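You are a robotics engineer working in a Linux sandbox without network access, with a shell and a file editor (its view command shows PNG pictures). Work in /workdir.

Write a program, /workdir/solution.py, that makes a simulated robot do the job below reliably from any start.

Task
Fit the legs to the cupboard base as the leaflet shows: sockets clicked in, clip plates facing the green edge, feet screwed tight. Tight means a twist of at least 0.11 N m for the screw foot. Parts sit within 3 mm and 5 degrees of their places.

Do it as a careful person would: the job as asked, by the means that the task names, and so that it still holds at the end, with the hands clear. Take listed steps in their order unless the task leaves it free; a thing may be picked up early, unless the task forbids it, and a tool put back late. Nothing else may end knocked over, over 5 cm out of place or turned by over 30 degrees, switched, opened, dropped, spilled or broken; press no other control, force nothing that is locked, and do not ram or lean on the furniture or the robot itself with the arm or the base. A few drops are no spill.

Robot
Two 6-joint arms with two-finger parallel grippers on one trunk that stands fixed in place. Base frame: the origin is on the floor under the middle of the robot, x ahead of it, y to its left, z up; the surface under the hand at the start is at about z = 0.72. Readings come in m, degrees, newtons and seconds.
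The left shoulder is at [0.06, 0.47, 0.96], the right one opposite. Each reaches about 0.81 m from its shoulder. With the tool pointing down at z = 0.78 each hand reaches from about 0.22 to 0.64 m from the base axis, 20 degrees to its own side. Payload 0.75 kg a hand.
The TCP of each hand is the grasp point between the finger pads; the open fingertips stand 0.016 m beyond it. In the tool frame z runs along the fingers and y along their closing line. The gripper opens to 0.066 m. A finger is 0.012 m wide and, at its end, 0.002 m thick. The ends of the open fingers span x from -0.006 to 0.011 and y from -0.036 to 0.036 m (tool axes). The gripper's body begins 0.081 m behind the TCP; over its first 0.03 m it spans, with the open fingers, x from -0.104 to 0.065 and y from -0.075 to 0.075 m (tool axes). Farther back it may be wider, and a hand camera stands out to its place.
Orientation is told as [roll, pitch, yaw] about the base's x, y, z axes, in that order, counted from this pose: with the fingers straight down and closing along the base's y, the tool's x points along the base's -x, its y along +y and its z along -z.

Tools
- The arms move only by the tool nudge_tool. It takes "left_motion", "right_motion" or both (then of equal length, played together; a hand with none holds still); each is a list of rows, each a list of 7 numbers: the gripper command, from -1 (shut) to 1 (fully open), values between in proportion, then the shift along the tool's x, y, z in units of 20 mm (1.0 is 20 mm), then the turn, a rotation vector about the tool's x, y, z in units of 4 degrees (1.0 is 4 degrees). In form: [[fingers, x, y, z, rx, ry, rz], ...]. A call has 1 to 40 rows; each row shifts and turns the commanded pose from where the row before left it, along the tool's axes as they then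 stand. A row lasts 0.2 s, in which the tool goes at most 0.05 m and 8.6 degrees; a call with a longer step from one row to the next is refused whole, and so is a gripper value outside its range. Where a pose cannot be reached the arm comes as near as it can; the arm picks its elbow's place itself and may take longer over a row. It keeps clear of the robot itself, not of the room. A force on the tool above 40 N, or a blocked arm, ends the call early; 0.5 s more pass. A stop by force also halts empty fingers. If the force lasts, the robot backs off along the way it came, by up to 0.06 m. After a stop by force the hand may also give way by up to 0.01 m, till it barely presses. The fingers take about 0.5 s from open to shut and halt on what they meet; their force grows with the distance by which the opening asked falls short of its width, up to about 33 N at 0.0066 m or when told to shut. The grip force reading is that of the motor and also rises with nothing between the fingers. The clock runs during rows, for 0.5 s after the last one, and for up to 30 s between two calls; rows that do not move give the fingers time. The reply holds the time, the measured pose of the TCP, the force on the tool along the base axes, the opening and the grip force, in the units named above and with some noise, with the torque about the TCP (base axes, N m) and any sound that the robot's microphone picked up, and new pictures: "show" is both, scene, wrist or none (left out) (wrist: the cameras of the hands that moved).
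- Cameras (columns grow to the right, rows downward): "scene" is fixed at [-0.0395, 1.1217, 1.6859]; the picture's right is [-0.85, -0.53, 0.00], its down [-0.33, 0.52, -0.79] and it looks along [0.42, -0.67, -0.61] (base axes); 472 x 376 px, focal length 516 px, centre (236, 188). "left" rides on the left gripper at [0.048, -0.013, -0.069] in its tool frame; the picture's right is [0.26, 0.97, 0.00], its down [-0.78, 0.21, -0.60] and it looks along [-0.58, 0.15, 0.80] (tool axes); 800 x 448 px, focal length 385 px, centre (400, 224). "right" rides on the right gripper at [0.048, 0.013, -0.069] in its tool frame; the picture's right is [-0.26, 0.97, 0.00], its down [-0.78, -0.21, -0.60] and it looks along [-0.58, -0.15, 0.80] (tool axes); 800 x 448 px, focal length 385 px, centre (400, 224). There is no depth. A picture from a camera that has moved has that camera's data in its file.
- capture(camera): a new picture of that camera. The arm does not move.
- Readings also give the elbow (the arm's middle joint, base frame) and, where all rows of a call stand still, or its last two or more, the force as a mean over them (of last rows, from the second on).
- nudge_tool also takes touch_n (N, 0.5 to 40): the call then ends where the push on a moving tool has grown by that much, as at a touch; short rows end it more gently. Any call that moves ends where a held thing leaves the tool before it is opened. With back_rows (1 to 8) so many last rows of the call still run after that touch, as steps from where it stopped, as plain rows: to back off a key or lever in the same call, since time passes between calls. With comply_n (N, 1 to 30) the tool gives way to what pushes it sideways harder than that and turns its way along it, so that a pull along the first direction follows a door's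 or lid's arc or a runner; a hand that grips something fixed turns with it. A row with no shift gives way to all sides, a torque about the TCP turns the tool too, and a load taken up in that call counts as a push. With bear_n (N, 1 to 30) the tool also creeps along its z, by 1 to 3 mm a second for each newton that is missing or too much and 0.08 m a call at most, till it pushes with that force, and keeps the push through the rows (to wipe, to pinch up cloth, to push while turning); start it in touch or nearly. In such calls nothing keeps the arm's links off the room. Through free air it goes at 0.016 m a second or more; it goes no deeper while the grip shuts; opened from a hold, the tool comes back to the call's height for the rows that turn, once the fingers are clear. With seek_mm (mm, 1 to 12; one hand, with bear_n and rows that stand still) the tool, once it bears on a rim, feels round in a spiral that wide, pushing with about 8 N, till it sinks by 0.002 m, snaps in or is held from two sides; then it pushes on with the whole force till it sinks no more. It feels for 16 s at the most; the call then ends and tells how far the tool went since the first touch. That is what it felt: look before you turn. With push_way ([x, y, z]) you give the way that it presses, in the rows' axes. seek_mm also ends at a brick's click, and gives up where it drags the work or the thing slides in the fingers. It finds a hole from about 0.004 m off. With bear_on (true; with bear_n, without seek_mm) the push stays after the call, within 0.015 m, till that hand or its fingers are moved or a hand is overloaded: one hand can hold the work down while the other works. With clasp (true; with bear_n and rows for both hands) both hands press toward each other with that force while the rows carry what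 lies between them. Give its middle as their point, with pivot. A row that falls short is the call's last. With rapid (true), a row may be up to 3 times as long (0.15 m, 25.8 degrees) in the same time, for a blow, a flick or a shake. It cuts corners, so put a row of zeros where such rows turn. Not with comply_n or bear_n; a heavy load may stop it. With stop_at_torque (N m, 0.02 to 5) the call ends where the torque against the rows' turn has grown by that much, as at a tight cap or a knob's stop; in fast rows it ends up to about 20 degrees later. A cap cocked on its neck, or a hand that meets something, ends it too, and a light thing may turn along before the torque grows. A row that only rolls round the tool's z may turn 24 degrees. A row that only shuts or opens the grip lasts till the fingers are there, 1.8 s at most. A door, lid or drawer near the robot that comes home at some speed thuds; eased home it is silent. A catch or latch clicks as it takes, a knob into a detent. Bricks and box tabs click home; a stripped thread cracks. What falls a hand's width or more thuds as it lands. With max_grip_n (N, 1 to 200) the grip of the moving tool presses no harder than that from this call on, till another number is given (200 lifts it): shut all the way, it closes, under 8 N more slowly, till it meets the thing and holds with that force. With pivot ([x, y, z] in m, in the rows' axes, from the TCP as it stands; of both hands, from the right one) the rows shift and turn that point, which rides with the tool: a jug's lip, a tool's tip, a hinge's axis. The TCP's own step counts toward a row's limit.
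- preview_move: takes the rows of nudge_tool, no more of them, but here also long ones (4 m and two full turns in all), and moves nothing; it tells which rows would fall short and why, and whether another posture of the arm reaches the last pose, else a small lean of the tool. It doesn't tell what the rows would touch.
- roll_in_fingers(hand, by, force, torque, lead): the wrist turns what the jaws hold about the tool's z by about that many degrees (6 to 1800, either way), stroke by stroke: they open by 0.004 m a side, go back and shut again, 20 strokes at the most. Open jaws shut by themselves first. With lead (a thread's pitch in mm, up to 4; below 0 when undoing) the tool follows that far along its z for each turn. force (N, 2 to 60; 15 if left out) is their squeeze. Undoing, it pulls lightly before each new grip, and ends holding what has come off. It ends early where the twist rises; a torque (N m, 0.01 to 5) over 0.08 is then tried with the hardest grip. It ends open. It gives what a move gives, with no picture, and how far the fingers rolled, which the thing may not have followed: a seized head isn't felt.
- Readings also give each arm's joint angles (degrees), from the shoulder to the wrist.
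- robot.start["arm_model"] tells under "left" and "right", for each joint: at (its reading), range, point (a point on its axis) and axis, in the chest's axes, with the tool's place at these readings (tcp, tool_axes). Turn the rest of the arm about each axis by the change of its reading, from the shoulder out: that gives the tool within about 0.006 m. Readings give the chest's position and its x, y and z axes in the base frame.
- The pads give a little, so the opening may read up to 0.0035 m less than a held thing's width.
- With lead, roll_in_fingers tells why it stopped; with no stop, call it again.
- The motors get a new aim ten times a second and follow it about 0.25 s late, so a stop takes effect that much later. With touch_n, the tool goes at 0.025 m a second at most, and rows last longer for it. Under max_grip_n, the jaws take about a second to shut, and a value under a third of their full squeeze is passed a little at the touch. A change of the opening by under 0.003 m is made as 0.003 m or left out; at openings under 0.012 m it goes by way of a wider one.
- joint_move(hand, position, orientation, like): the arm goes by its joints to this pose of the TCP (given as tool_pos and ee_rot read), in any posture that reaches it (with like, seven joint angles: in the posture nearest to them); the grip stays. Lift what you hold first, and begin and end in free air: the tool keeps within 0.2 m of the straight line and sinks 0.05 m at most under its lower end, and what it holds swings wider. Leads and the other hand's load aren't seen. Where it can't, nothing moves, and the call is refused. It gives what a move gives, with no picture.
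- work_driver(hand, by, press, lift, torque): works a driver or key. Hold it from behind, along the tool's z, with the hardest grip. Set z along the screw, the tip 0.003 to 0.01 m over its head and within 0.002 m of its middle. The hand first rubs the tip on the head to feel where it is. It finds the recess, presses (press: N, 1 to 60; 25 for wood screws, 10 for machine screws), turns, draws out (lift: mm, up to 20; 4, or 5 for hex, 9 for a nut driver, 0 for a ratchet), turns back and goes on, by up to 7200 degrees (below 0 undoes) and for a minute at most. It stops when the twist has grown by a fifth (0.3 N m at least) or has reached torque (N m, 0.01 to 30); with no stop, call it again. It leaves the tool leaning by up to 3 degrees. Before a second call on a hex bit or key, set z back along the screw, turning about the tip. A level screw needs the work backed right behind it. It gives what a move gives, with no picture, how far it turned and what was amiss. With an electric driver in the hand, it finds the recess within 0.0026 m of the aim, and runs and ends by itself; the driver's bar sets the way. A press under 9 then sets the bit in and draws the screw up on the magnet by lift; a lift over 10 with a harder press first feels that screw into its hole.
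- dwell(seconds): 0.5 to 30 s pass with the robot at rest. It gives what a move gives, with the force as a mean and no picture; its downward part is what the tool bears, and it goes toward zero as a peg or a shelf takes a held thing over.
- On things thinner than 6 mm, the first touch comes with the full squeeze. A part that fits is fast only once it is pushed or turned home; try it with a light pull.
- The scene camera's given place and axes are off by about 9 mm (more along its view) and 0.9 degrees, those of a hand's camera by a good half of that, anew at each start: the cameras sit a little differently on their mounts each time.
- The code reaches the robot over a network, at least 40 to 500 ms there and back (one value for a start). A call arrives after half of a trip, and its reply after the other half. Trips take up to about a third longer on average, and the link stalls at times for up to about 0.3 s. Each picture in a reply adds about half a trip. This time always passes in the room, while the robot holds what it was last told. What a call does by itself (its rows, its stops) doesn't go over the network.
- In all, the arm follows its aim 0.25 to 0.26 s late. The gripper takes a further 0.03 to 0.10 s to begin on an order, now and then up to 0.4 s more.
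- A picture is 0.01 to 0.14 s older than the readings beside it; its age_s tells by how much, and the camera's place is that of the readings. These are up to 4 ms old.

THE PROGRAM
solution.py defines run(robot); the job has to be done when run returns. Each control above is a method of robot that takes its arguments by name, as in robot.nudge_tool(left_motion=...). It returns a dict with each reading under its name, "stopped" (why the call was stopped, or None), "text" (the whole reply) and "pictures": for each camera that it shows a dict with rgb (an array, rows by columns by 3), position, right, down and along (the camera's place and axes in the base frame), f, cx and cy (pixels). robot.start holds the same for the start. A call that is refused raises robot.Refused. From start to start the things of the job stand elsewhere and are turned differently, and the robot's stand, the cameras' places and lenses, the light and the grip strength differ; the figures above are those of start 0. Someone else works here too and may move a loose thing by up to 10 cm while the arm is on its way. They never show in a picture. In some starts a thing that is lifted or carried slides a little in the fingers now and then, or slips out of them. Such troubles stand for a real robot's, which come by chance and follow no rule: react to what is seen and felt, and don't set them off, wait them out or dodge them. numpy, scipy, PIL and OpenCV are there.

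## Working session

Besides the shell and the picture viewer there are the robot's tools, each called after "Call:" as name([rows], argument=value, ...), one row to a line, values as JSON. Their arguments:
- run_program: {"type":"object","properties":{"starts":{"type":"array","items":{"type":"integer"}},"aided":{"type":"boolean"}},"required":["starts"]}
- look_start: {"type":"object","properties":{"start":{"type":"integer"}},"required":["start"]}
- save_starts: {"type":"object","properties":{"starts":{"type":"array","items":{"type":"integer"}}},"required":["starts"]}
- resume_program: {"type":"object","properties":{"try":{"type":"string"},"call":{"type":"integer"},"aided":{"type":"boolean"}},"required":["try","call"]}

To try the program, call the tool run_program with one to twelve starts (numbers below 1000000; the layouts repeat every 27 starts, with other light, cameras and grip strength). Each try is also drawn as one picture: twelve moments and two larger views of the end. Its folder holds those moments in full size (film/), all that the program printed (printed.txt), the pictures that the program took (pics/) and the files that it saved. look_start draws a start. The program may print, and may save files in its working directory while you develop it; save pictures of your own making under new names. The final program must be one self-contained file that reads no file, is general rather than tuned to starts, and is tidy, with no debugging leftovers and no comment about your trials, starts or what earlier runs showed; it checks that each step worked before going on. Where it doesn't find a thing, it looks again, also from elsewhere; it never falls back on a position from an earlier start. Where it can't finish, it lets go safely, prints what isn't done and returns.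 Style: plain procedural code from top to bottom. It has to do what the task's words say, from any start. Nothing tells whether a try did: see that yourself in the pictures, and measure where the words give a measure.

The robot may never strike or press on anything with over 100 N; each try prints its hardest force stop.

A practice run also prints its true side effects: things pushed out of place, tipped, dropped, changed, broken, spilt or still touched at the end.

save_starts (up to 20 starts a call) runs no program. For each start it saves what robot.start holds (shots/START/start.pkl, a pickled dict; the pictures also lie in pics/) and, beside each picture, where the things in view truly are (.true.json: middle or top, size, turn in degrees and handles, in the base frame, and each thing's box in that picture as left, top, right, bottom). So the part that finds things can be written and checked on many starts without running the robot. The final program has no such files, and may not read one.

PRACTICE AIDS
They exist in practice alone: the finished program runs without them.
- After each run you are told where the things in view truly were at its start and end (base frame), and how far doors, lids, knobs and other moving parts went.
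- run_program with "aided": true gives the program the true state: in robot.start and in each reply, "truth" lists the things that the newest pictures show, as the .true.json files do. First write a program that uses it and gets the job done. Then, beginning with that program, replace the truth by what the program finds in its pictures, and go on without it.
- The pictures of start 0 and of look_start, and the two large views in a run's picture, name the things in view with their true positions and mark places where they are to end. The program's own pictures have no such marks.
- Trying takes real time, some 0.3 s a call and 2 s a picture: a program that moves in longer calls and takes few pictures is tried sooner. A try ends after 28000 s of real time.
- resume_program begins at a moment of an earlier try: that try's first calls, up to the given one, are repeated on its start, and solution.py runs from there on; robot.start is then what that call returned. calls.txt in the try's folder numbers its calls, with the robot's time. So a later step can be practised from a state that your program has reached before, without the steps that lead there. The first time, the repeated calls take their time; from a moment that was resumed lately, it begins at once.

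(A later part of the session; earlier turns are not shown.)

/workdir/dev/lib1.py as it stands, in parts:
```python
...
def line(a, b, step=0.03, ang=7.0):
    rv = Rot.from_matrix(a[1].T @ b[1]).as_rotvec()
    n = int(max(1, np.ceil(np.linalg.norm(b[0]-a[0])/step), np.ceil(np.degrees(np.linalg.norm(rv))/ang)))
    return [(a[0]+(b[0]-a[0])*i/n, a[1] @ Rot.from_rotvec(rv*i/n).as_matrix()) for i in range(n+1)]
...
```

```bash
cd /workdir; cat src/i_screw.py src/j_run.py; sed -n 1,400p src/f_parts.py
```

```text
# ---------------------------------------------------------------- screwing the feet

SCREWED_Z = PANEL_Z + 0.066
PITCH = 0.003
FOOT_RIM = 0.0425
STROKE_STEP = 5 * DEG
THREAD = 0.009
RUNNING_PRESS = 8
# The press for tightening, by the hand's tilt: a tilted hand also loads the leg sideways, so it presses less.
TIGHTENING_PRESS = ((0, 45 * DEG), (28, 21))
TIGHTENING_TURN = 300 * DEG


def stroke_tool(centre, toward, tilt):
    return shift(*centre) @ aimed(toward, tilt) @ shift(*-PAD)


def plan_strokes(job, part):
    """The hand, its tilt and its headings, a step apart, for the longest clockwise stroke round a foot."""
    maps, points = terrain(job, part), hand_points(FULL_OPENING)
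    low = np.r_[HOLES[part["leg"]][:2], SCREWED_Z + FOOT_RIM]
    plans = []
    for hand, tilt in product(HANDS, np.arange(0, 71, 5) * DEG):
        arm = job[hand]
        toward, headings = heading(low - arm["model"][6:9]), []
        for way in (1, -1):
            for turn in np.arange(19) * STROKE_STEP * way:
                tools = [stroke_tool(low + (0, 0, up), toward + turn, tilt) for up in (0, 0.012)]
                worst = max(strain(joints_for(arm["model"], tool)) for tool in tools)
                if worst > 7 or crowding(maps, moved(tools[0], points)) > 2:
                    break
                headings.append(toward + turn)
        plans.append((len(headings) - tilt / (10 * DEG), hand, tilt, sorted(set(headings), reverse=True)))
    return max(plans, key=lambda plan: plan[0])[1:]


def stroke(job, arm, tools, press):
    """Grip the foot, turn it along the tool poses while pressing it down, and come back with open fingers.
    Returns how far it was turned."""
    settle(job, arm, tools[0], within=1.5 * MM, tries=3)
    if length(miss_of(arm, tools[0])) > 0.006:
        return 0
    set_fingers(job, arm, 0)
    path, before = [in_reach(arm, tool) for tool in tools], tool_of(arm)
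    if 0.045 < arm["opening"] < 0.054:
        drive(job, arm, aims_along(arm, path, 0.02, resting_error(arm, path[0], SHOULDER_DOWN), (0, 0, -press))[0])
    swept = (heading(before[:3, 1]) - heading(tool_of(arm)[:3, 1]) + 30 * DEG) % (2 * np.pi) - 30 * DEG
    gripped = 0.045 < arm["opening"] < 0.054
    ease(job, arm)
    set_fingers(job, arm, FULL_OPENING)
    restate_aim(job, arm)
    if not gripped:
        return 0
    follow(job, arm, path[:max(1, round(swept / STROKE_STEP))][:0:-2] + path[:1])
    return swept


def screw_in(job, part):
    """Turn a foot down its thread and well beyond: then its tube spins in the socket, which under the harder
    press takes more twist than the foot needs. Afterwards look whether it has come down."""
    hand, tilt, headings = plan_strokes(job, part)
    arm, high = job[hand], part["pose"][2, 3] - SCREWED_Z
    arm["grip"] = 1.0
    axis = (part["pose"][:2, 3] + HOLES[part["leg"]][:2]) / 2
    if len(headings) < 4:
        return
    above = stroke_tool((*axis, SCREWED_Z + high + FOOT_RIM + 0.03), headings[0], tilt)
    if not travel(job, arm, in_reach(arm, above), show="wrist"):
        return
    fresh_view(job, arm)
    high = max(high, THREAD) if high > 6 * MM else max(high, 0) + 1 * MM
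    left, idle = 1.05 * 2 * np.pi * high / PITCH + TIGHTENING_TURN, 0
    while left > 0 and idle < 2:
        to_go = max(0, left - TIGHTENING_TURN - (headings[0] - headings[-1]) / 2) * PITCH / (2 * np.pi)
        tools = [stroke_tool((*axis, SCREWED_Z + FOOT_RIM + to_go), toward, tilt)
                 for toward in headings if headings[0] - toward < left + 4 * STROKE_STEP]
        press = RUNNING_PRESS if left > TIGHTENING_TURN + 2 * np.pi else np.interp(tilt, *TIGHTENING_PRESS)
        turned = stroke(job, arm, tools, press)
        left, idle = left - turned, 0 if turned > STROKE_STEP else idle + 1
        if idle and length(miss_of(arm, tools[0])) > 0.02:
            break
    part["pose"] = shift(*axis, SCREWED_Z + max(0, left - TIGHTENING_TURN) * PITCH / (2 * np.pi))
    part["fast"] = left <= 0
    draw_back(job, arm, FULL_OPENING)
    find_again(job, arm, part)


# ---------------------------------------------------------------- the job

LEGS = ("back right", "back left", "front right", "front left")


def get_bearings(job):
    """Find the panel with both cameras, then the parts."""
    views = []
    for hand in HANDS[::-1]:
        seen = find_panel(job, job[hand])
        if not seen:
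            return False
        views += seen
    search(job, views=views)
    return True


def is_home(part):
    """Whether a part was last seen at its place on its leg, and has been made fast there.
    It is held to about half of the allowed 3 mm and 5 degrees till it has been worked on thrice."""
    if part is None:
        return False
    kind, T, share = part["kind"], part["pose"], 0.57 if part["tries"] < 3 else 1
    high = T[2, 3] - (SCREWED_Z if kind == "foot" else PANEL_Z + SEATS[kind][0])
    if kind == "socket":
        return part["fast"]
    if kind == "clip":
        return high < 3.5 * MM and abs(wrapped(heading(T[:3, 0]) - np.pi)) < share * 5 * DEG
    if kind == "tube":
        return high < 3.5 * MM
    return part["fast"] and high < share * 3 * MM and lean(T) < share * 5 * DEG


def fit_one(job, kind, leg):
    """Bring a part to a leg and work on it till it is home; False where that doesn't succeed."""
    in_vain = 0
    for _ in range(20):
        part = on_leg(job, kind, leg)
        if is_home(part) or in_vain > 2:
            break
        if part is None:
            in_vain += not bring(job, kind, leg)
        else:
            part["tries"] += 1
            (screw_in if kind == "foot" else put_right)(job, part)
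    return is_home(on_leg(job, kind, leg))


def check_clip(job, leg):
    """The screwing may have turned a clip: look at it once more, and set it right."""
    clip = on_leg(job, "clip", leg)
    clip["tries"] = 0
    find_again(job, job[HANDS[int(HOLES[leg][1] < 0)]], clip)
    return fit_one(job, "clip", leg)


def run(robot):
    job = {"robot": robot, "reply": robot.start, "parts": [], **{hand: new_arm(robot.start, hand) for hand in HANDS}}
    try:
        if not get_bearings(job):
            print("The panel was not found.")
        elif all(fit_one(job, kind, leg) for kind, leg in STEPS):
            for leg in (2, 3):
                check_clip(job, leg)
    except robot.Refused as refusal:
        print("A move was refused:", refusal)
    for hand in HANDS:
        if job[hand]["part"]:
            set_aside(job, job[hand])
        park(job, job[hand])
    undone = [f"{kind} on the {LEGS[leg]} leg" for kind, leg in STEPS if not is_home(on_leg(job, kind, leg))]
    print("Not done: " + ", ".join(undone) if undone else "All four legs are fitted.")


# ---------------------------------------------------------------- finding the parts

CELL = 0.003
RIM = 20
GRID = [np.arange(-0.34, 0.26, CELL), np.arange(-0.48, 0.48, CELL), np.arange(TABLE_Z, 0.85, CELL)]
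GROUND = ground_under(block(*GRID[:2], (0,))).reshape(len(GRID[0]), -1)


def darkness(view, full=0.52):
    """0 where a pixel is as light as the board, 1 where it has no more than a given share of that light."""
    if "light" not in view:
        value = cv2.medianBlur(view["rgb"].max(axis=2), 5).astype(np.float32)
        view["light"] = value / np.float32(np.clip(np.median(value[view["hidden"] == 0]), 130, 185))
    return np.clip((0.68 - view["light"]) / (0.68 - full), 0, 1)


def edginess(view):
    """0 where the picture is even, 1 at a clear edge."""
    steps = cv2.morphologyEx(view["blue"], cv2.MORPH_GRADIENT, np.ones((3, 3))).astype(np.float32)
    return cv2.GaussianBlur(np.clip((steps - 4) / 10, 0, 1), (0, 0), 1)


def sweep(views, measure):
    """A volume over the bench: for each cell the mean of a measure over the views that show it."""
    xs, ys, zs = GRID
    sums = np.zeros((len(zs), len(xs), len(ys), 2), np.float32)
    for view in views:
        seen = (view["hidden"] == 0).astype(np.float32)
        layers = cv2.merge([seen, measure(view) * seen])
        lens = np.array([[view["f"], 0, view["centre"][0]], [0, view["f"], view["centre"][1]], [0, 0, 1]])
        for k, z in enumerate(zs):
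            plane = np.array([[0, CELL, xs[0]], [CELL, 0, ys[0]], [0, 0, z], [0, 0, 1]])
            H = lens @ inverse(view["camera"])[:3] @ plane
            depth = (H[2, 0] * np.arange(len(ys)) + H[2, 1] * np.arange(len(xs))[:, None] + H[2, 2]).astype(np.float32)
            weight = np.clip((0.62 - depth) / 0.3, 0, 1) * (depth > 0.05)
            level = cv2.warpPerspective(layers, H, depth.shape[::-1], flags=cv2.INTER_LINEAR | cv2.WARP_INVERSE_MAP)
            sums[k] += level * weight[..., None]
    return sums[..., 1] / np.maximum(sums[..., 0], 1.2)


def over_ground(volume, ground):
    """A volume with its levels counted from the given heights, and an empty rim round it."""
    levels = np.arange(32)[:, None, None] + np.round((ground - TABLE_Z) / CELL).astype(int)
    raised = np.take_along_axis(volume, np.minimum(levels, len(volume) - 1), axis=0)
    return np.pad(raised, ((0, 0), (RIM, RIM), (RIM, RIM)))


def gathered(volume, points):
    """The volume's mean over a set of points, for the points set down on each cell of the ground."""
    total = np.zeros(GROUND.shape, np.float32)
    for i, j, k in np.round(points / CELL).astype(int):
        level = volume[np.clip(k, 0, len(volume) - 1)]
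        total += level[RIM + i:RIM + i + total.shape[0], RIM + j:RIM + j + total.shape[1]]
    return total / len(points)


def peaks(scored, least, count):
    """The best poses, well apart, among turned poses that come with their ground and their score at each place."""
    best, which, rests = -np.inf, 0, []
    for T, ground, scores in scored:
        which = np.where(scores > best, len(rests), which)
        best = np.maximum(best, scores)
        rests.append((T, ground))
    found = []
    while len(found) < count and best.max() > least:
        i, j = np.unravel_index(best.argmax(), best.shape)
        T, ground = rests[which[i, j]]
        found.append(shift(GRID[0][i], GRID[1][j], ground[i, j]) @ T)
        best[max(i - 7, 0):i + 8, max(j - 7, 0):j + 8] = -1
    return found


def round_guesses(views, rests, full):
    """Where a black part may rest: its inside is dark in all views, its surroundings are not."""
    dark, guesses = over_ground(sweep(views, partial(darkness, full=full)), GROUND), []
    for kind, slant, sunk in rests:
        points = block(*[np.arange(-0.036, 0.037, 0.006)] * 2, np.arange(sunk + 0.003, 0.1, 0.005))
        out = outside_by(kind, points)
        body, shell = points[out < -0.002], points[(out > 0.004) & (out < 0.009)]
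        body, shell = (some[np.linspace(0, len(some) - 1, 50).astype(int)] for some in (body, shell))
        scored = []
        for yaw in np.arange(0, 180 if kind == "tube" else 360, 15) * DEG if slant % 180 else (0,):
            T = shift(z=-sunk) @ turn_z(yaw) @ resting(kind, slant)
            around = moved(T, shell)
            scores = 2 * gathered(dark, moved(T, body)) - 1 - gathered(dark, around[around[:, 2] > 0.006])
            scored.append((T, GROUND, scores))
        guesses += [(kind, T) for T in peaks(scored, 0.05, 18)]
    return guesses


def clip_scores(volumes, rests):
    """For a clip in each of some rests and headings, how well the edges seen from above stand out at each place."""
    points = np.vstack([np.linspace(a, b, 1 + int(length(b - a) / 0.006), endpoint=False) for a, b in CLIP_EDGES])
    for slant, spin in rests:
        T = resting("clip", slant, spin)
        hidden = np.mean([behind_clip(points, up @ T[:3, :3]) for up in ring(0.5, 1, 7)], axis=0)
        for ground, edges in volumes[:1 + (len(rests) > 1)]:
            around = gathered(edges, ring(0.042, 0.012, 16))
            for yaw in np.arange(0, 360, 15) * DEG:
                turned = turn_z(yaw) @ T
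                yield turned, ground, gathered(edges, moved(turned, points[hidden < 0.3])) - 0.7 * around


def clip_guesses(views):
    """Where a clip may rest. One that leans on an edge stands on the lower ground beside it."""
    edges = sweep(views, edginess)
    volumes = [(ground, over_ground(edges, ground)) for ground in (GROUND, cv2.erode(GROUND, np.ones((15, 15))))]
    return [("clip", T) for rests in CLIP_RESTS for T in peaks(clip_scores(volumes, rests), 0.1, 10)]


def round_outline(kind, view, T):
    """A round part's silhouette; from near by, also the rim of its bore and the outer edges of a tube's rings."""
    edges = [silhouette(view, T, PIECES[kind])]
    seen, eye = inverse(view["camera"]) @ T, (inverse(T) @ view["camera"])[:3, 3]
    if kind in BORES and length(eye - MIDDLES[kind]) < 0.2:
        radius, top = BORES[kind]
        if eye[2] - top > 0.1 * length(eye[:2]):
            edges.append(loop_edges(view, T, ring(radius, top)))
        if kind == "tube":
            for z, way in ((0.0758, -1), (0.0818, 1)):
                near_side = moved(turn_z(heading(eye) - 45 * DEG), ring(0.016, z)[:11])[::way]
                edges.append(along_edges(view, seen, near_side[:-1], near_side[1:]))
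    points, outward = (np.vstack(column) for column in zip(*edges))
    placed = moved(T, points)
    shown = placed[:, 2] > ground_under(placed) + 0.002
    return points[shown], outward[shown], np.ones(shown.sum())


def clip_outline(view, T):
    """The visible edges of a clip, once where several coincide. It is grey, so either side may be the lighter."""
    seen, eye = inverse(view["camera"]) @ T, (inverse(T) @ view["camera"])[:3, 3]
    sides = wrapped(heading(eye) + np.array([1, -1]) * np.arccos(min(1, 0.0205 / length(eye[:2]))))
    flanks = [[moved(turn_z(side), block((0.0205,), (0,), (0, 0.018)))]
              for side in sides if 23 * DEG < abs(side) < CLIP_ANGLES[-1]]
    edges = np.vstack([CLIP_EDGES, *flanks])
    points, outward = along_edges(view, seen, edges[:, 0], edges[:, 1])
    shown = np.flatnonzero(~behind_clip(points, eye - points, view.get("on_tube", False)))
    at = pixels(view, moved(seen, points[shown])) @ (1, 1j)
    shown = shown[~np.triu(np.abs(at - at[:, None]) < 1.8, 1).any(axis=0)]
    return points[shown], outward[shown], np.zeros(len(shown))


def hiding(view, parts):
    """The view with the given parts left out of account."""
    mask = np.zeros_like(view["hidden"])
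    for part in parts:
        paint(view, part["pose"], PIECES[part["kind"]], mask)
    return dict(view, hidden=view["hidden"] | widened(mask, 3))


# What may explain a picture of the panel, from the usual to the rare: the joints' unread play and the panel's slide,
# with how far to seek its edges, and how many of their points must be found.
SURPRISES = [(0.04 * DEG, 0.2 * MM, (8, 4, 2, 2), 60, 0.6), (0.3 * DEG, 0.5 * MM, (12, 6, 3, 2, 2), 80, 0.7),
             (0.3 * DEG, 8 * MM, (30, 16, 8, 4, 2, 2), 110, 0.8)]


def sight(job, arm, view):
    """Let what a view shows of the panel improve the arm's model: for good, and a little more for this posture."""
    arm["model"] = arm["lasting"]
    renew(arm, view)
    flanged = [part for part in job["parts"] if part["kind"] == "socket" and part["fast"] and part["leg"] is not None]
    outline = partial(panel_outline, legs=[part["leg"] for part in flanged])
    shown = hiding(view, [dict(part, kind="socket over flange") if any(part is one for one in flanged) else part
                          for part in job["parts"]])
    slopes = camera_slopes(arm, view["q"])
    shoves = np.zeros((18, 3))
    shoves[[6, 7, 0, 6, 7], [0, 1, 2, 2, 2]] = 1, 1, 4, -4 * arm["model"][7], 4 * arm["model"][6]
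    for play, slide, reaches, least, share in SURPRISES:
        doubt = arm["doubt"] + shoves @ shoves.T * slide ** 2
        passing = np.diag(np.r_[np.full(6, play ** 2), np.zeros(12)])
        spread = slopes @ (doubt + passing) @ slopes.T + spread_of(0.2 * MM, 0.03 * DEG)
        found = sight_panel(shown, outline, 4 * spread + spread_of(1 * MM, 0.2 * DEG), reaches)
        miss, weight = to_step(inverse(view["camera"]) @ found["camera"]), blurred(found["known"], spread)
        if found["on_edge"] > least and found["share"] > share and miss @ weight @ miss < 20:
            arm["lasting"] = arm["lasting"] + doubt @ slopes.T @ weight @ miss
            arm["model"] = arm["lasting"] + passing @ slopes.T @ weight @ miss
            arm["doubt"] = doubt - doubt @ slopes.T @ weight @ slopes @ doubt
            break
    renew(arm, view)
    return view


def views_of(views, point, most=8):
    """The nearest views that show a point."""
    near = []
    for view in views:
        here = moved(inverse(view["camera"]), point)
        at = pixels(view, here)[None]
        if here[2] > 0.03 and inside(view, at, 15)[0] and sample(view["hidden"], at)[0] == 0:
            near.append((length(here), view))
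    return [view for _, view in sorted(near, key=lambda pair: pair[0])[:most]]


def fit_part(views, kind, T, spread, reaches, frame=None):
    """Fit a part's outline to the views. Its "worth" is high where it lies on edges and nothing gainsays it."""
    frame = shift(*moved(T, MIDDLES[kind])) if frame is None else frame
    outline = clip_outline if kind == "clip" else partial(round_outline, kind)
    found = fit(views, frame, inverse(frame) @ T, outline, spread, reaches, "blue" if kind == "clip" else "tone")
    found["worth"] = found["share"] * min(1, found["in_sight"] / 60)
    if kind != "clip":
        light = 0
        for view in views:
            points, outward, _ = outline(view, found["pose"])
            at = pixels(view, moved(inverse(view["camera"]) @ found["pose"], points)) - 3 * outward
            matt = (points[:, 2] < 0.044) | (kind != "foot")
            shown = inside(view, at) & (sample(view["hidden"], at) == 0)
            light += (matt & shown & (sample(darkness(view), at) < 0.3)).sum()
        found["worth"] -= light / max(found["in_sight"], 1)
    return found


def ringed_end_up(views, T):
    """A tube's pose with z toward the end that bears the light rings."""
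    marks = []
    for view in views:
        eye = (inverse(T) @ view["camera"])[:2, 3]
        line = block(*(eye / length(eye) * 0.016)[:, None], np.arange(-3, 89) * MM)
        grey = sample(view["grey"], pixels(view, moved(inverse(view["camera"]) @ T, line)))
        ends = np.array([grey[:24], grey[::-1][:24]])
        floor = np.maximum(np.minimum.accumulate(ends, axis=1), np.minimum.accumulate(ends[:, ::-1], axis=1)[:, ::-1])
        marks.append((ends - floor).max(axis=1))
    low_end, high_end = np.median(marks, axis=0)
    return T @ shift(z=0.085) @ turn_y(np.pi) if low_end > high_end + 8 else T


def clashes(kind, T, parts):
    here = moved(T, MIDDLES[kind])
    return any(length((here - middle(part))[:2]) < 0.028 for part in parts)


def missing(job, kind):
    return COUNTS[kind] - sum(part["kind"] == kind for part in job["parts"])


def new_part(kind, T, leg=None):
    return {"kind": kind, "pose": T, "leg": leg, "fast": False, "failed": [], "waiting": False, "tries": 0}


def on_leg(job, kind, leg):
    return next((part for part in job["parts"] if part["kind"] == kind and part["leg"] == leg), None)


def way_in(job, kind, leg):
    """A part's poses where it first meets a leg and where it comes to rest, on the axis of what carries it."""
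    height, slide, carrier = SEATS[kind]
    axis = on_leg(job, carrier, leg)["pose"] if carrier else shift(*HOLES[leg])
    return [shift(*moved(axis, (0, 0, PANEL_Z + z - axis[2, 3]))[:2], PANEL_Z + z) @ turn_z(np.pi)
            for z in (height + slide, height)]


def detect_on_legs(job, views):
    """Add to the known parts those that have been lost from sight, but sit on a leg."""
    for kind, leg in STEPS:
        carrier = SEATS[kind][2]
        if missing(job, kind) and not on_leg(job, kind, leg) and (not carrier or on_leg(job, carrier, leg)):
            part = new_part(kind, way_in(job, kind, leg)[1], leg)
            shown = views_of(views, middle(part))
            if len(shown) > 1 and sight_resting(job, shown, part, least=0.58):
                job["parts"].append(part)


def fit_guess(views, kind, T, spread):
    """Fit a guessed part. A clip's edges may be mistaken for any others, so many of them must fit, and closely."""
    found = fit_part(views, kind, T, spread, (9, 5, 3))
    if found["worth"] > 0.22:
        found = fit_part(views, kind, found["pose"], spread, (5, 3, 2 if kind == "clip" else 3))
    if kind == "clip":
        found["worth"] *= min(1, found["in_sight"] / 250)
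    return found


def refit_about(views, kind, found, spread):
    """A poor fit may have caught the wrong edges: start it again a little way off or turned over, while that helps."""
    for _ in range(3):
        T, before = found["pose"], found["worth"]
        centre = shift(*moved(T, MIDDLES[kind]))
        starts = [T @ shift(z=z * MM) for z in (9, -9)] + [shift(*aside) @ T for aside in ring(0.012, 0, 6)]
        starts += [centre @ turn_z(turn * DEG) @ inverse(centre) @ T for turn in (25, -25)]
        for start in starts + [T @ shift(z=2 * MIDDLES[kind][2]) @ turn_y(np.pi) @ turn_z(np.pi)]:
            found = max(found, fit_guess(views, kind, start, spread), key=lambda one: one["worth"])
        if found["worth"] < before + 0.03 or found["worth"] > 0.8:
            break
    return found


def detect(job, views, fallen, least):
    """Add to the known parts the standing or fallen ones that the views show. Returns where fainter ones may be."""
    spread = spread_of(6 * MM, 8 * DEG) if fallen else spread_of((6 * MM, 6 * MM, 2 * MM), (1 * DEG, 1 * DEG, 8 * DEG))
    shown, guesses, tried, hints = [hiding(view, job["parts"]) for view in views], [], [], []
    if any(missing(job, kind) for kind in DRUMS):
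        guesses += round_guesses(views, STANDING + FALLEN * fallen, 0.3 if fallen else 0.52)
    if missing(job, "clip") and fallen:
        guesses += clip_guesses(shown)
    for kind, T in guesses:
        near = views_of(shown, moved(T, MIDDLES[kind]))
        if len(near) >= 2 and not clashes(kind, T, job["parts"]) and clutter_at(moved(T, MIDDLES[kind])) < 0.785:
            tried.append((fit_guess(near, kind, T, spread), kind, near))
    tried.sort(key=lambda one: -one[0]["worth"])
    doubtful = [index for index, (found, kind, _) in enumerate(tried)
                if fallen and missing(job, kind) and 0.22 < found["worth"] < 0.8]
    for index in doubtful[:8]:
        found, kind, near = tried[index]
        tried[index] = refit_about(near, kind, found, spread), kind, near
    taken = list(job["parts"])
    for found, kind, near in sorted(tried, key=lambda one: -one[0]["worth"]):
        part = new_part(kind, ringed_end_up(near, found["pose"]) if kind == "tube" else found["pose"])
        if found["worth"] > 0.22 and not clashes(kind, part["pose"], taken) and not buried(kind, part["pose"]):
            taken.append(part)
            if missing(job, kind) and found["worth"] > (0.54 if kind == "clip" else least):
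                job["parts"].append(part)
            elif missing(job, kind):
                hints.append(middle(part))
    return hints


def in_the_way(job, part):
    """The parts that may hide a part. A clip on a leg lies in front of its socket and of its tube's lower half."""
    others = [other for other in job["parts"] if other is not part]
    if part["kind"] != "clip" or part["leg"] is None:
        return others
    return ([other for other in others if other["leg"] != part["leg"] or other["kind"] == "foot"]
            + [dict(on_leg(job, "tube", part["leg"]), kind="tube over clip")])


def sight_part(job, views, part, starts, spread, frame=None, least=0.45):
    """Correct a part's pose from views of it, trying from several poses; False if they don't show it there."""
    views = [dict(hiding(view, in_the_way(job, part)), on_tube=part["leg"] is not None) for view in views]
    best = {"worth": least}
    for T in starts:
        found = fit_part(views, part["kind"], T, spread, (16, 10, 5, 3, 2), frame)
        best = found if found["worth"] > best["worth"] + 0.02 else best
        if best["worth"] > 0.85:
            break
    part["pose"] = best.get("pose", part["pose"])
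    return "pose" in best


def sight_resting(job, views, part, least=0.45):
    """As sight_part, for a part that is loose on the bench or sits on a leg."""
    starts = [part["pose"] @ shift(z=z * MM) for z in (0, 4, -4) + (9, -9) * (lean(part["pose"]) > 45 * DEG)]
    if part["leg"] is None:
        tilt = 1.5 * DEG if lean(part["pose"]) < 8 * DEG else 5 * DEG
        return sight_part(job, views, part, starts, spread_of((5 * MM, 5 * MM, 2 * MM), (tilt, tilt, 8 * DEG)))
    if part["kind"] == "clip":
        starts += [part["pose"] @ turn_z(turn * DEG) for turn in sorted(range(-168, 181, 12), key=abs)[1:]]
    spread = spread_of((0.6 * MM, 0.6 * MM, 3 * MM), (2.5 * DEG, 2.5 * DEG, 8 * DEG))
    return sight_part(job, views, part, starts, spread, shift(*HOLES[part["leg"]]), least)


def forget(job, part):
    job["parts"] = [other for other in job["parts"] if other is not part]


SURVEY_LOOKS = [((-0.14, 0.27), 0.33, -35, 0), ((0.05, 0.25), 0.3, -25, 5),
                ((-0.14, 0.25), 0.33, 45, 0), ((0.04, 0.24), 0.3, 40, 5),
                ((-0.17, 0.05), 0.33, 35, 0), ((-0.17, 0.05), 0.33, -25, -8), ((-0.14, -0.15), 0.36, -10, 20)]
WIDER_LOOKS = [((0.05, 0.4), 0.3, 0, 10), ((-0.1, 0.4), 0.3, -40, 0), ((-0.24, 0.36), 0.3, 20, -15),
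               ((-0.25, 0.22), 0.3, -30, -15), ((-0.25, 0.1), 0.3, 10, -15), ((-0.25, -0.02), 0.3, -20, -5),
               ((-0.05, 0.18), 0.28, 0, 0), ((0.08, 0.05), 0.3, 10, 25)]


def looks_with(job, arm, looks):
    """Views from a list of looks that are told for the left arm, and mirrored for the right."""
    return [sight(job, arm, view) for (x, y), distance, turn, tilt in looks
            for view in look(job, arm, (x, y * SIDE[arm["hand"]], 0.77), distance, turn, tilt)]


def looks_about(point):
    ways = ((-40, 0), (0, 15), (45, 0))
    return [(hand, [((point[0], point[1] * SIDE[hand]), 0.32, turn, tilt) for turn, tilt in ways])
            for hand in HANDS if point[1] * SIDE[hand] > -0.12]


def search(job, near=None, views=()):
    """Look for the missing parts: round a place, then over the whole bench, and from near by at what may be one."""
    views, visited = list(views), [] if near is None else [near]
    rounds = [looks_about(point) for point in visited]
    rounds += [[(hand, looks) for hand in HANDS] for looks in (SURVEY_LOOKS, WIDER_LOOKS)]
    while rounds:
        for hand, looks in rounds.pop(0):
            views += looks_with(job, job[hand], looks)
        for part in job["parts"]:
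            shown = views_of(views, middle(part))
            if part["leg"] is None and len(shown) > 2 and not sight_resting(job, shown, part):
                forget(job, part)
        detect_on_legs(job, views)
        detect(job, views, False, 0.72)
        hints = [hint for hint in detect(job, views, True, 0.58)
                 if all(length(hint - point) > 0.06 for point in visited)]
        if not any(missing(job, kind) for kind in COUNTS):
            return
        if hints and len(visited) < 4:
            visited.append(hints[0])
            rounds.insert(0, looks_about(hints[0]))
    detect(job, views, True, 0.45)
```

```bash
cd /workdir; ls runs | tail -20; sed -n 100,135p runs/027_start131/calls.txt | cut -c1-260; cat runs/027_start131/printed.txt | tail -20
```

```text
022_start52
023_start2
023_start3
024_start47
025_start36
026_start52
027_start108
027_start109
027_start112
027_start113
027_start116
027_start121
027_start123
027_start126
027_start130
027_start131
027_start132
027_start134
028_start121
028_start131
100 303.0 s nudge_tool
101 304.7 s nudge_tool
102 306.0 s nudge_tool
103 307.3 s nudge_tool
104 308.6 s nudge_tool
105 309.7 s nudge_tool
106 310.8 s nudge_tool
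107 311.9 s nudge_tool
108 313.0 s nudge_tool
109 314.2 s nudge_tool
110 315.4 s nudge_tool
111 316.5 s nudge_tool
112 317.5 s nudge_tool
113 318.6 s nudge_tool
114 321.3 s nudge_tool
115 322.6 s nudge_tool
116 325.5 s nudge_tool
117 327.3 s joint_move
118 333.4 s nudge_tool
119 338.8 s nudge_tool
120 340.7 s nudge_tool
121 343.4 s nudge_tool
122 345.2 s nudge_tool
123 346.5 s nudge_tool
124 347.6 s nudge_tool
125 348.6 s nudge_tool
126 349.7 s nudge_tool
127 350.9 s nudge_tool
128 352.0 s nudge_tool
129 353.1 s nudge_tool
130 354.2 s nudge_tool
131 355.3 s nudge_tool
132 356.4 s nudge_tool
133 357.7 s nudge_tool
134 359.5 s nudge_tool
135 360.8 s nudge_tool
Not done: socket on the front right leg, socket on the front left leg, tube on the back right leg, tube on the back left leg, tube on the front right leg, tube on the front left leg, clip on the front right leg, clip on the front left leg, foot on the back right leg, foot on the back left leg, foot on the front right leg, foot on the front left leg
```

```bash
cd /workdir; cp solution.py /tmp/final_v1.py; cp -r src /tmp/src_ctx11; cat > solution.py <<'EOF'
def run(robot):
    text = robot.start["text"]
    print([line for line in text.splitlines() if "sound" in line.lower() or "snap" in line.lower() or "stop" in line.lower()])
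EOF
ls runs/027_start131/pics | grep png | tr '\n' ' ' | cut -c1-1500
```

```text
000_left.png 000_right.png 000_scene.png 002_right.png 004_right.png 005_right.png 007_right.png 008_right.png 010_right.png 011_right.png 013_right.png 016_left.png 017_left.png 019_left.png 020_left.png 022_left.png 023_left.png 025_left.png 026_left.png 028_left.png 030_left.png 031_left.png 033_left.png 034_left.png 036_left.png 037_left.png 041_right.png 042_right.png 044_right.png 045_right.png 047_right.png 048_right.png 050_right.png 054_left.png 064_left.png 070_left.png 074_right.png 081_right.png 095_right.png 098_left.png 106_left.png 117_left.png 119_left.png 127_left.png 146_left.png 150_right.png 171_right.png 174_right.png 194_right.png 198_right.png 218_right.png 221_right.png 241_right.png 244_right.png 264_right.png 268_right.png 288_right.png 291_right.png 312_right.png 315_right.png 335_right.png 338_right.png 359_right.png 362_right.png 383_right.png 387_right.png 406_right.png 407_right.png 409_right.png 411_left.png 412_left.png 413_left.png 415_right.png 416_right.png 417_right.png 421_right.png 441_right.png 445_right.png 464_right.png 468_right.png 487_right.png 490_right.png 510_right.png 513_right.png 533_right.png 534_right.png 535_right.png 537_left.png 538_left.png 539_left.png 542_right.png 543_right.png 544_right.png 548_left.png 568_left.png 572_right.png 591_right.png 594_right.png 614_right.png 
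```

Call:
resume_program(try="027_start131", call=114)

```text
start 131: the program ran to its end; ended at 321 s after 0 calls; force stops 0; side effects: unit legs socket0 is still touched; picture: runs/029_start131/film.png
truly, at the start (base frame, m): leg tube middle [0.302, -0.042, 0.736], turned 90.0 degrees; leg tube middle [0.5, 0.285, 0.78], turned -40.0 degrees; leg tube middle [0.357, 0.159, 0.762], turned 95.0 degrees; leg tube middle [0.417, 0.25, 0.78], turned -90.0 degrees; plinth clip middle [0.431, -0.222, 0.751], turned -73.0 degrees; plinth clip middle [0.485, -0.297, 0.751], turned -10.0 degrees; leg socket middle [0.65, 0.165, 0.761], turned -90.0 degrees; leg socket middle [0.65, 0.25, 0.761], turned -90.0 degrees; leg socket middle [0.565, 0.165, 0.761], turned -90.0 degrees; leg socket middle [0.565, 0.25, 0.761], turned -90.0 degrees; screw foot middle [0.65, -0.245, 0.763], turned -90.0 degrees; screw foot middle [0.65, -0.33, 0.763], turned -90.0 degrees; screw foot middle [0.565, -0.245, 0.763], turned -90.0 degrees; screw foot middle [0.565, -0.33, 0.763], turned -90.0 degrees; cupboard base panel middle [0.54, -0.04, 0.747], turned -90.0 degrees; leg kit board middle [0.54, -0.04, 0.742], turned -90.0 degrees
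truly, at the end (base frame, m): leg tube middle [0.302, -0.042, 0.736], turned 90.0 degrees; leg tube middle [0.5, 0.285, 0.78], turned -40.0 degrees; leg tube middle [0.357, 0.159, 0.762], turned 95.0 degrees; leg tube middle [0.417, 0.25, 0.78], turned -90.0 degrees; plinth clip middle [0.431, -0.222, 0.751], turned -73.0 degrees; plinth clip middle [0.485, -0.297, 0.751], turned -10.0 degrees; leg socket middle [0.443, -0.127, 0.768], turned -148.0 degrees; leg socket middle [0.635, -0.128, 0.768], turned -135.0 degrees; leg socket middle [0.636, 0.048, 0.767], turned -163.0 degrees; leg socket middle [0.565, 0.25, 0.761], turned -90.0 degrees; screw foot middle [0.65, -0.245, 0.763], turned -90.0 degrees; screw foot middle [0.65, -0.33, 0.763], turned -90.0 degrees; screw foot middle [0.565, -0.245, 0.763], turned -90.0 degrees; screw foot middle [0.565, -0.33, 0.763], turned -90.0 degrees; cupboard base panel middle [0.54, -0.04, 0.747], turned -90.0 degrees; leg kit board middle [0.54, -0.04, 0.742], turned -90.0 degrees
[]
```

Call:
resume_program(try="027_start131", call=122)

```text
start 131: the program ran to its end; ended at 345 s after 0 calls; force stops 0; side effects: unit legs socket0 is still touched; picture: runs/030_start131/film.png
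truly, at the start (base frame, m): leg tube middle [0.302, -0.042, 0.736], turned 90.0 degrees; leg tube middle [0.5, 0.285, 0.78], turned -40.0 degrees; leg tube middle [0.357, 0.159, 0.762], turned 95.0 degrees; leg tube middle [0.417, 0.25, 0.78], turned -90.0 degrees; plinth clip middle [0.431, -0.222, 0.751], turned -73.0 degrees; plinth clip middle [0.485, -0.297, 0.751], turned -10.0 degrees; leg socket middle [0.65, 0.165, 0.761], turned -90.0 degrees; leg socket middle [0.65, 0.25, 0.761], turned -90.0 degrees; leg socket middle [0.565, 0.165, 0.761], turned -90.0 degrees; leg socket middle [0.565, 0.25, 0.761], turned -90.0 degrees; screw foot middle [0.65, -0.245, 0.763], turned -90.0 degrees; screw foot middle [0.65, -0.33, 0.763], turned -90.0 degrees; screw foot middle [0.565, -0.245, 0.763], turned -90.0 degrees; screw foot middle [0.565, -0.33, 0.763], turned -90.0 degrees; cupboard base panel middle [0.54, -0.04, 0.747], turned -90.0 degrees; leg kit board middle [0.54, -0.04, 0.742], turned -90.0 degrees
truly, at the end (base frame, m): leg tube middle [0.5, 0.285, 0.78], turned -40.0 degrees; leg tube middle [0.357, 0.159, 0.762], turned 95.0 degrees; leg tube middle [0.417, 0.25, 0.78], turned -90.0 degrees; plinth clip middle [0.431, -0.222, 0.751], turned -73.0 degrees; plinth clip middle [0.485, -0.297, 0.751], turned -10.0 degrees; leg socket middle [0.443, -0.127, 0.768], turned -148.0 degrees; leg socket middle [0.635, -0.128, 0.768], turned -135.0 degrees; leg socket middle [0.636, 0.048, 0.767], turned -163.0 degrees; leg socket middle [0.565, 0.25, 0.761], turned -90.0 degrees; screw foot middle [0.65, -0.245, 0.763], turned -90.0 degrees; screw foot middle [0.65, -0.33, 0.763], turned -90.0 degrees; screw foot middle [0.565, -0.245, 0.763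], turned -90.0 degrees; screw foot middle [0.565, -0.33, 0.763], turned -90.0 degrees; cupboard base panel middle [0.54, -0.04, 0.747], turned -90.0 degrees; leg kit board middle [0.54, -0.04, 0.742], turned -90.0 degrees
[]
```

```bash
cd /workdir; cp /tmp/final_v1.py solution.py; ls runs | tail -4
```

```text
028_start121
028_start131
029_start131
030_start131
```

```bash
cd /workdir; cat > solution.py <<'EOF'
def run(robot):
    print(robot.start["text"][:900])
    if robot.start["right_grip_width"] < 0.05 and robot.start["t"] > 340:
        import numpy as np
        from scipy.spatial.transform import Rotation
        R = Rotation.from_euler("xyz", robot.start["right_ee_rot"], degrees=True).as_matrix() @ np.diag([-1, 1, -1])
        up = R.T @ np.array([0, 0, 1.0])
        for i in range(9):
            r = robot.nudge_tool(right_motion=[[-1, *(up * 0.15), 0, 0, 0]])
            print(i, r["right_tool_pos"], r["right_wrist_force"], r["right_grip_width"], [l for l in r["text"].splitlines() if "hear" in l.lower() or "sound" in l.lower() or "snap" in l.lower()])
EOF
```

```text
(no output)
```

Call:
resume_program(try="027_start131", call=122)

```text
start 131: the program ran to its end; ended at 355 s after 9 calls; force stops 0; side effects: unit legs socket0 is still touched; picture: runs/031_start131/film.png
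truly, at the start (base frame, m): leg tube middle [0.302, -0.042, 0.736], turned 90.0 degrees; leg tube middle [0.5, 0.285, 0.78], turned -40.0 degrees; leg tube middle [0.357, 0.159, 0.762], turned 95.0 degrees; leg tube middle [0.417, 0.25, 0.78], turned -90.0 degrees; plinth clip middle [0.431, -0.222, 0.751], turned -73.0 degrees; plinth clip middle [0.485, -0.297, 0.751], turned -10.0 degrees; leg socket middle [0.65, 0.165, 0.761], turned -90.0 degrees; leg socket middle [0.65, 0.25, 0.761], turned -90.0 degrees; leg socket middle [0.565, 0.165, 0.761], turned -90.0 degrees; leg socket middle [0.565, 0.25, 0.761], turned -90.0 degrees; screw foot middle [0.65, -0.245, 0.763], turned -90.0 degrees; screw foot middle [0.65, -0.33, 0.763], turned -90.0 degrees; screw foot middle [0.565, -0.245, 0.763], turned -90.0 degrees; screw foot middle [0.565, -0.33, 0.763], turned -90.0 degrees; cupboard base panel middle [0.54, -0.04, 0.747], turned -90.0 degrees; leg kit board middle [0.54, -0.04, 0.742], turned -90.0 degrees
truly, at the end (base frame, m): leg tube middle [0.5, 0.285, 0.78], turned -40.0 degrees; leg tube middle [0.357, 0.159, 0.762], turned 95.0 degrees; leg tube middle [0.417, 0.25, 0.78], turned -90.0 degrees; plinth clip middle [0.431, -0.222, 0.751], turned -73.0 degrees; leg socket middle [0.441, -0.13, 0.77], turned -149.0 degrees; leg socket middle [0.635, -0.129, 0.768], turned -135.0 degrees; leg socket middle [0.635, 0.047, 0.767], turned -163.0 degrees; leg socket middle [0.565, 0.25, 0.761], turned -90.0 degrees; screw foot middle [0.65, -0.245, 0.763], turned -90.0 degrees; screw foot middle [0.65, -0.33, 0.763], turned -90.0 degrees; screw foot middle [0.565, -0.245, 0.763], turned -90.0 degrees; cupboard base panel middle [0.539, -0.041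, 0.747], turned -90.0 degrees; leg kit board middle [0.54, -0.04, 0.742], turned -90.0 degrees
t: 345.2
left_tool_pos: [0.2578, 0.4714, 0.9881]
left_ee_rot: [0.4, 0.1, 0.0]
left_wrist_force: [2.8, 0.5, 0.6]
left_mean force: [2.91, -0.18, 0.14]
left_moment: [-0.01, 0.02, 0.02]
left_grip_width: 0.0598
left_grip_force: 0.1
left_joint angles: [0.0, -29.3, 0.0, 131.4, -0.4, 78.1, 0.1]
left_elbow: [-0.035, 0.4699, 1.2511]
right_tool_pos: [0.4489, -0.134, 0.7867]
right_ee_rot: [-2.6, 4.0, 45.4]
right_wrist_force: [-4.3, -2.4, 2.7]
right_mean force: [-3.49, -2.69, 2.79]
right_moment: [0.19, -0.08, 0.0]
right_grip_width: 0.038
right_grip_force: 32.8
right_joint angles: [41.9, 46.9, 0.0, 69.9, -3.1, 67.1, -2.4]
right_elbow: [0.2529, -0.2961, 1.1211]
right joints allow a turn about the tool's z of: [170.0, -170.0]
chest position: [0.0002, 0.0001, 0.9601]
chest axes: [[1.0, 0.0, 0.0], [0.0, 1.0, 0.0], [0.0, 0.0, 1.0]]
0 [0.4489, -0.134, 0.7867] [-3.7, -2.3, 0.5] 0.038 []
1 [0.4485, -0.1343, 0.7867] [-3.2, -1.6, -2.5] 0.038 []
2 [0.4482, -0.1348, 0.7868] [1.2, 1.2, -4.1] 0.038 []
3 [0.4479, -0.1352, 0.7869] [1.5, 1.0, -7.2] 0.038 []
4 [0.4479, -0.1351, 0.7868] [2.9, 3.5, -8.0] 0.038 []
5 [0.4476, -0.1354, 0.7871] [3.2, 3.4, -10.8] 0.038 []
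6 [0.4472, -0.1359, 0.7875] [4.8, 4.8, -12.0] 0.0379 []
7 [0.4464, -0.1366, 0.7887] [4.3, 4.5, -13.9] 0.0379 []
8 [0.4461, -0.1369, 0.7889] [7.1, 5.6, -15.0] 0.0379 []
```

Call:
resume_program(try="027_start131", call=106)

```text
start 131: the program ran to its end; ended at 311 s after 0 calls; force stops 0; side effects: unit legs socket0 is still touched; picture: runs/032_start131/film.png
truly, at the start (base frame, m): leg tube middle [0.302, -0.042, 0.736], turned 90.0 degrees; leg tube middle [0.5, 0.285, 0.78], turned -40.0 degrees; leg tube middle [0.357, 0.159, 0.762], turned 95.0 degrees; leg tube middle [0.417, 0.25, 0.78], turned -90.0 degrees; plinth clip middle [0.431, -0.222, 0.751], turned -73.0 degrees; plinth clip middle [0.485, -0.297, 0.751], turned -10.0 degrees; leg socket middle [0.65, 0.165, 0.761], turned -90.0 degrees; leg socket middle [0.65, 0.25, 0.761], turned -90.0 degrees; leg socket middle [0.565, 0.165, 0.761], turned -90.0 degrees; leg socket middle [0.565, 0.25, 0.761], turned -90.0 degrees; screw foot middle [0.65, -0.245, 0.763], turned -90.0 degrees; screw foot middle [0.65, -0.33, 0.763], turned -90.0 degrees; screw foot middle [0.565, -0.245, 0.763], turned -90.0 degrees; screw foot middle [0.565, -0.33, 0.763], turned -90.0 degrees; cupboard base panel middle [0.54, -0.04, 0.747], turned -90.0 degrees; leg kit board middle [0.54, -0.04, 0.742], turned -90.0 degrees
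truly, at the end (base frame, m): leg tube middle [0.302, -0.042, 0.736], turned 90.0 degrees; leg tube middle [0.5, 0.285, 0.78], turned -40.0 degrees; leg tube middle [0.357, 0.159, 0.762], turned 95.0 degrees; leg tube middle [0.417, 0.25, 0.78], turned -90.0 degrees; plinth clip middle [0.431, -0.222, 0.751], turned -73.0 degrees; plinth clip middle [0.485, -0.297, 0.751], turned -10.0 degrees; leg socket middle [0.443, -0.127, 0.769], turned -148.0 degrees; leg socket middle [0.636, -0.128, 0.768], turned -134.0 degrees; leg socket middle [0.636, 0.048, 0.767], turned -163.0 degrees; leg socket middle [0.565, 0.25, 0.761], turned -90.0 degrees; screw foot middle [0.65, -0.245, 0.763], turned -90.0 degrees; screw foot middle [0.65, -0.33, 0.763], turned -90.0 degrees; screw foot middle [0.565, -0.245, 0.763], turned -90.0 degrees; screw foot middle [0.565, -0.33, 0.763], turned -90.0 degrees; cupboard base panel middle [0.54, -0.04, 0.747], turned -90.0 degrees; leg kit board middle [0.54, -0.04, 0.742], turned -90.0 degrees
t: 310.8
left_tool_pos: [0.4412, -0.1245, 0.7802]
left_ee_rot: [2.9, -38.2, -64.9]
left_wrist_force: [0.4, -0.3, 28.2]
left_moment: [0.12, 0.14, -0.04]
left_grip_width: 0.0388
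left_grip_force: 32.9
left_joint angles: [56.7, 65.5, 0.0, 42.5, 3.9, 33.8, -9.8]
left_elbow: [0.2231, 0.2211, 1.0299]
right_tool_pos: [0.2575, -0.4705, 0.9908]
right_ee_rot: [0.1, -0.4, -0.5]
right_wrist_force: [1.1, 0.5, -0.8]
right_moment: [0.01, 0.05, -0.01]
right_grip_width: 0.0598
right_grip_force: 0.1
right_joint angles: [-0.2, -29.9, 0.0, 131.3, 0.1, 78.2, 0.2]
right_elbow: [-0.038, -0.4701, 1.2501]
left joints allow a turn about the tool's z of: [160.0, -180.0]
chest position: [-0.0001, 0.0001, 0.9601]
chest axes: [[1.0, 0.0, 0.0003], [0.0, 1.0, 0.0], [-0.0003, 0.0, 1.0]]
```

```bash
cd /workdir; cp /tmp/final_v1.py solution.py; sed -n 84,101p runs/027_start131/calls.txt | tr '\n' ';'; echo; grep -h -i -o ".\{60\}snap.\{60\}" runs/028_start131/*.txt | head -5; cat dev/mk.sh
```

```text
84 269.2 s nudge_tool;85 270.5 s nudge_tool;86 271.8 s nudge_tool;87 274.5 s nudge_tool;88 275.8 s nudge_tool;89 278.7 s nudge_tool;90 280.7 s joint_move;91 283.4 s nudge_tool;92 285.4 s nudge_tool;93 287.5 s nudge_tool;94 289.3 s nudge_tool;95 290.8 s nudge_tool;96 292.2 s nudge_tool;97 293.5 s nudge_tool;98 298.9 s nudge_tool;99 301.1 s nudge_tool;100 303.0 s nudge_tool;101 304.7 s nudge_tool;
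#!/bin/bash
# usage: mk.sh [extra python lines or files]
cd /workdir; cat src/[a-w]_*.py dev/log.py > solution.py
for a in "$@"; do if [ -f "$a" ]; then cat "$a" >> solution.py; else echo "$a" >> solution.py; fi; done
python -c "import ast;ast.parse(open('solution.py').read())" && python -m pyflakes solution.py 2>/dev/null | head
```

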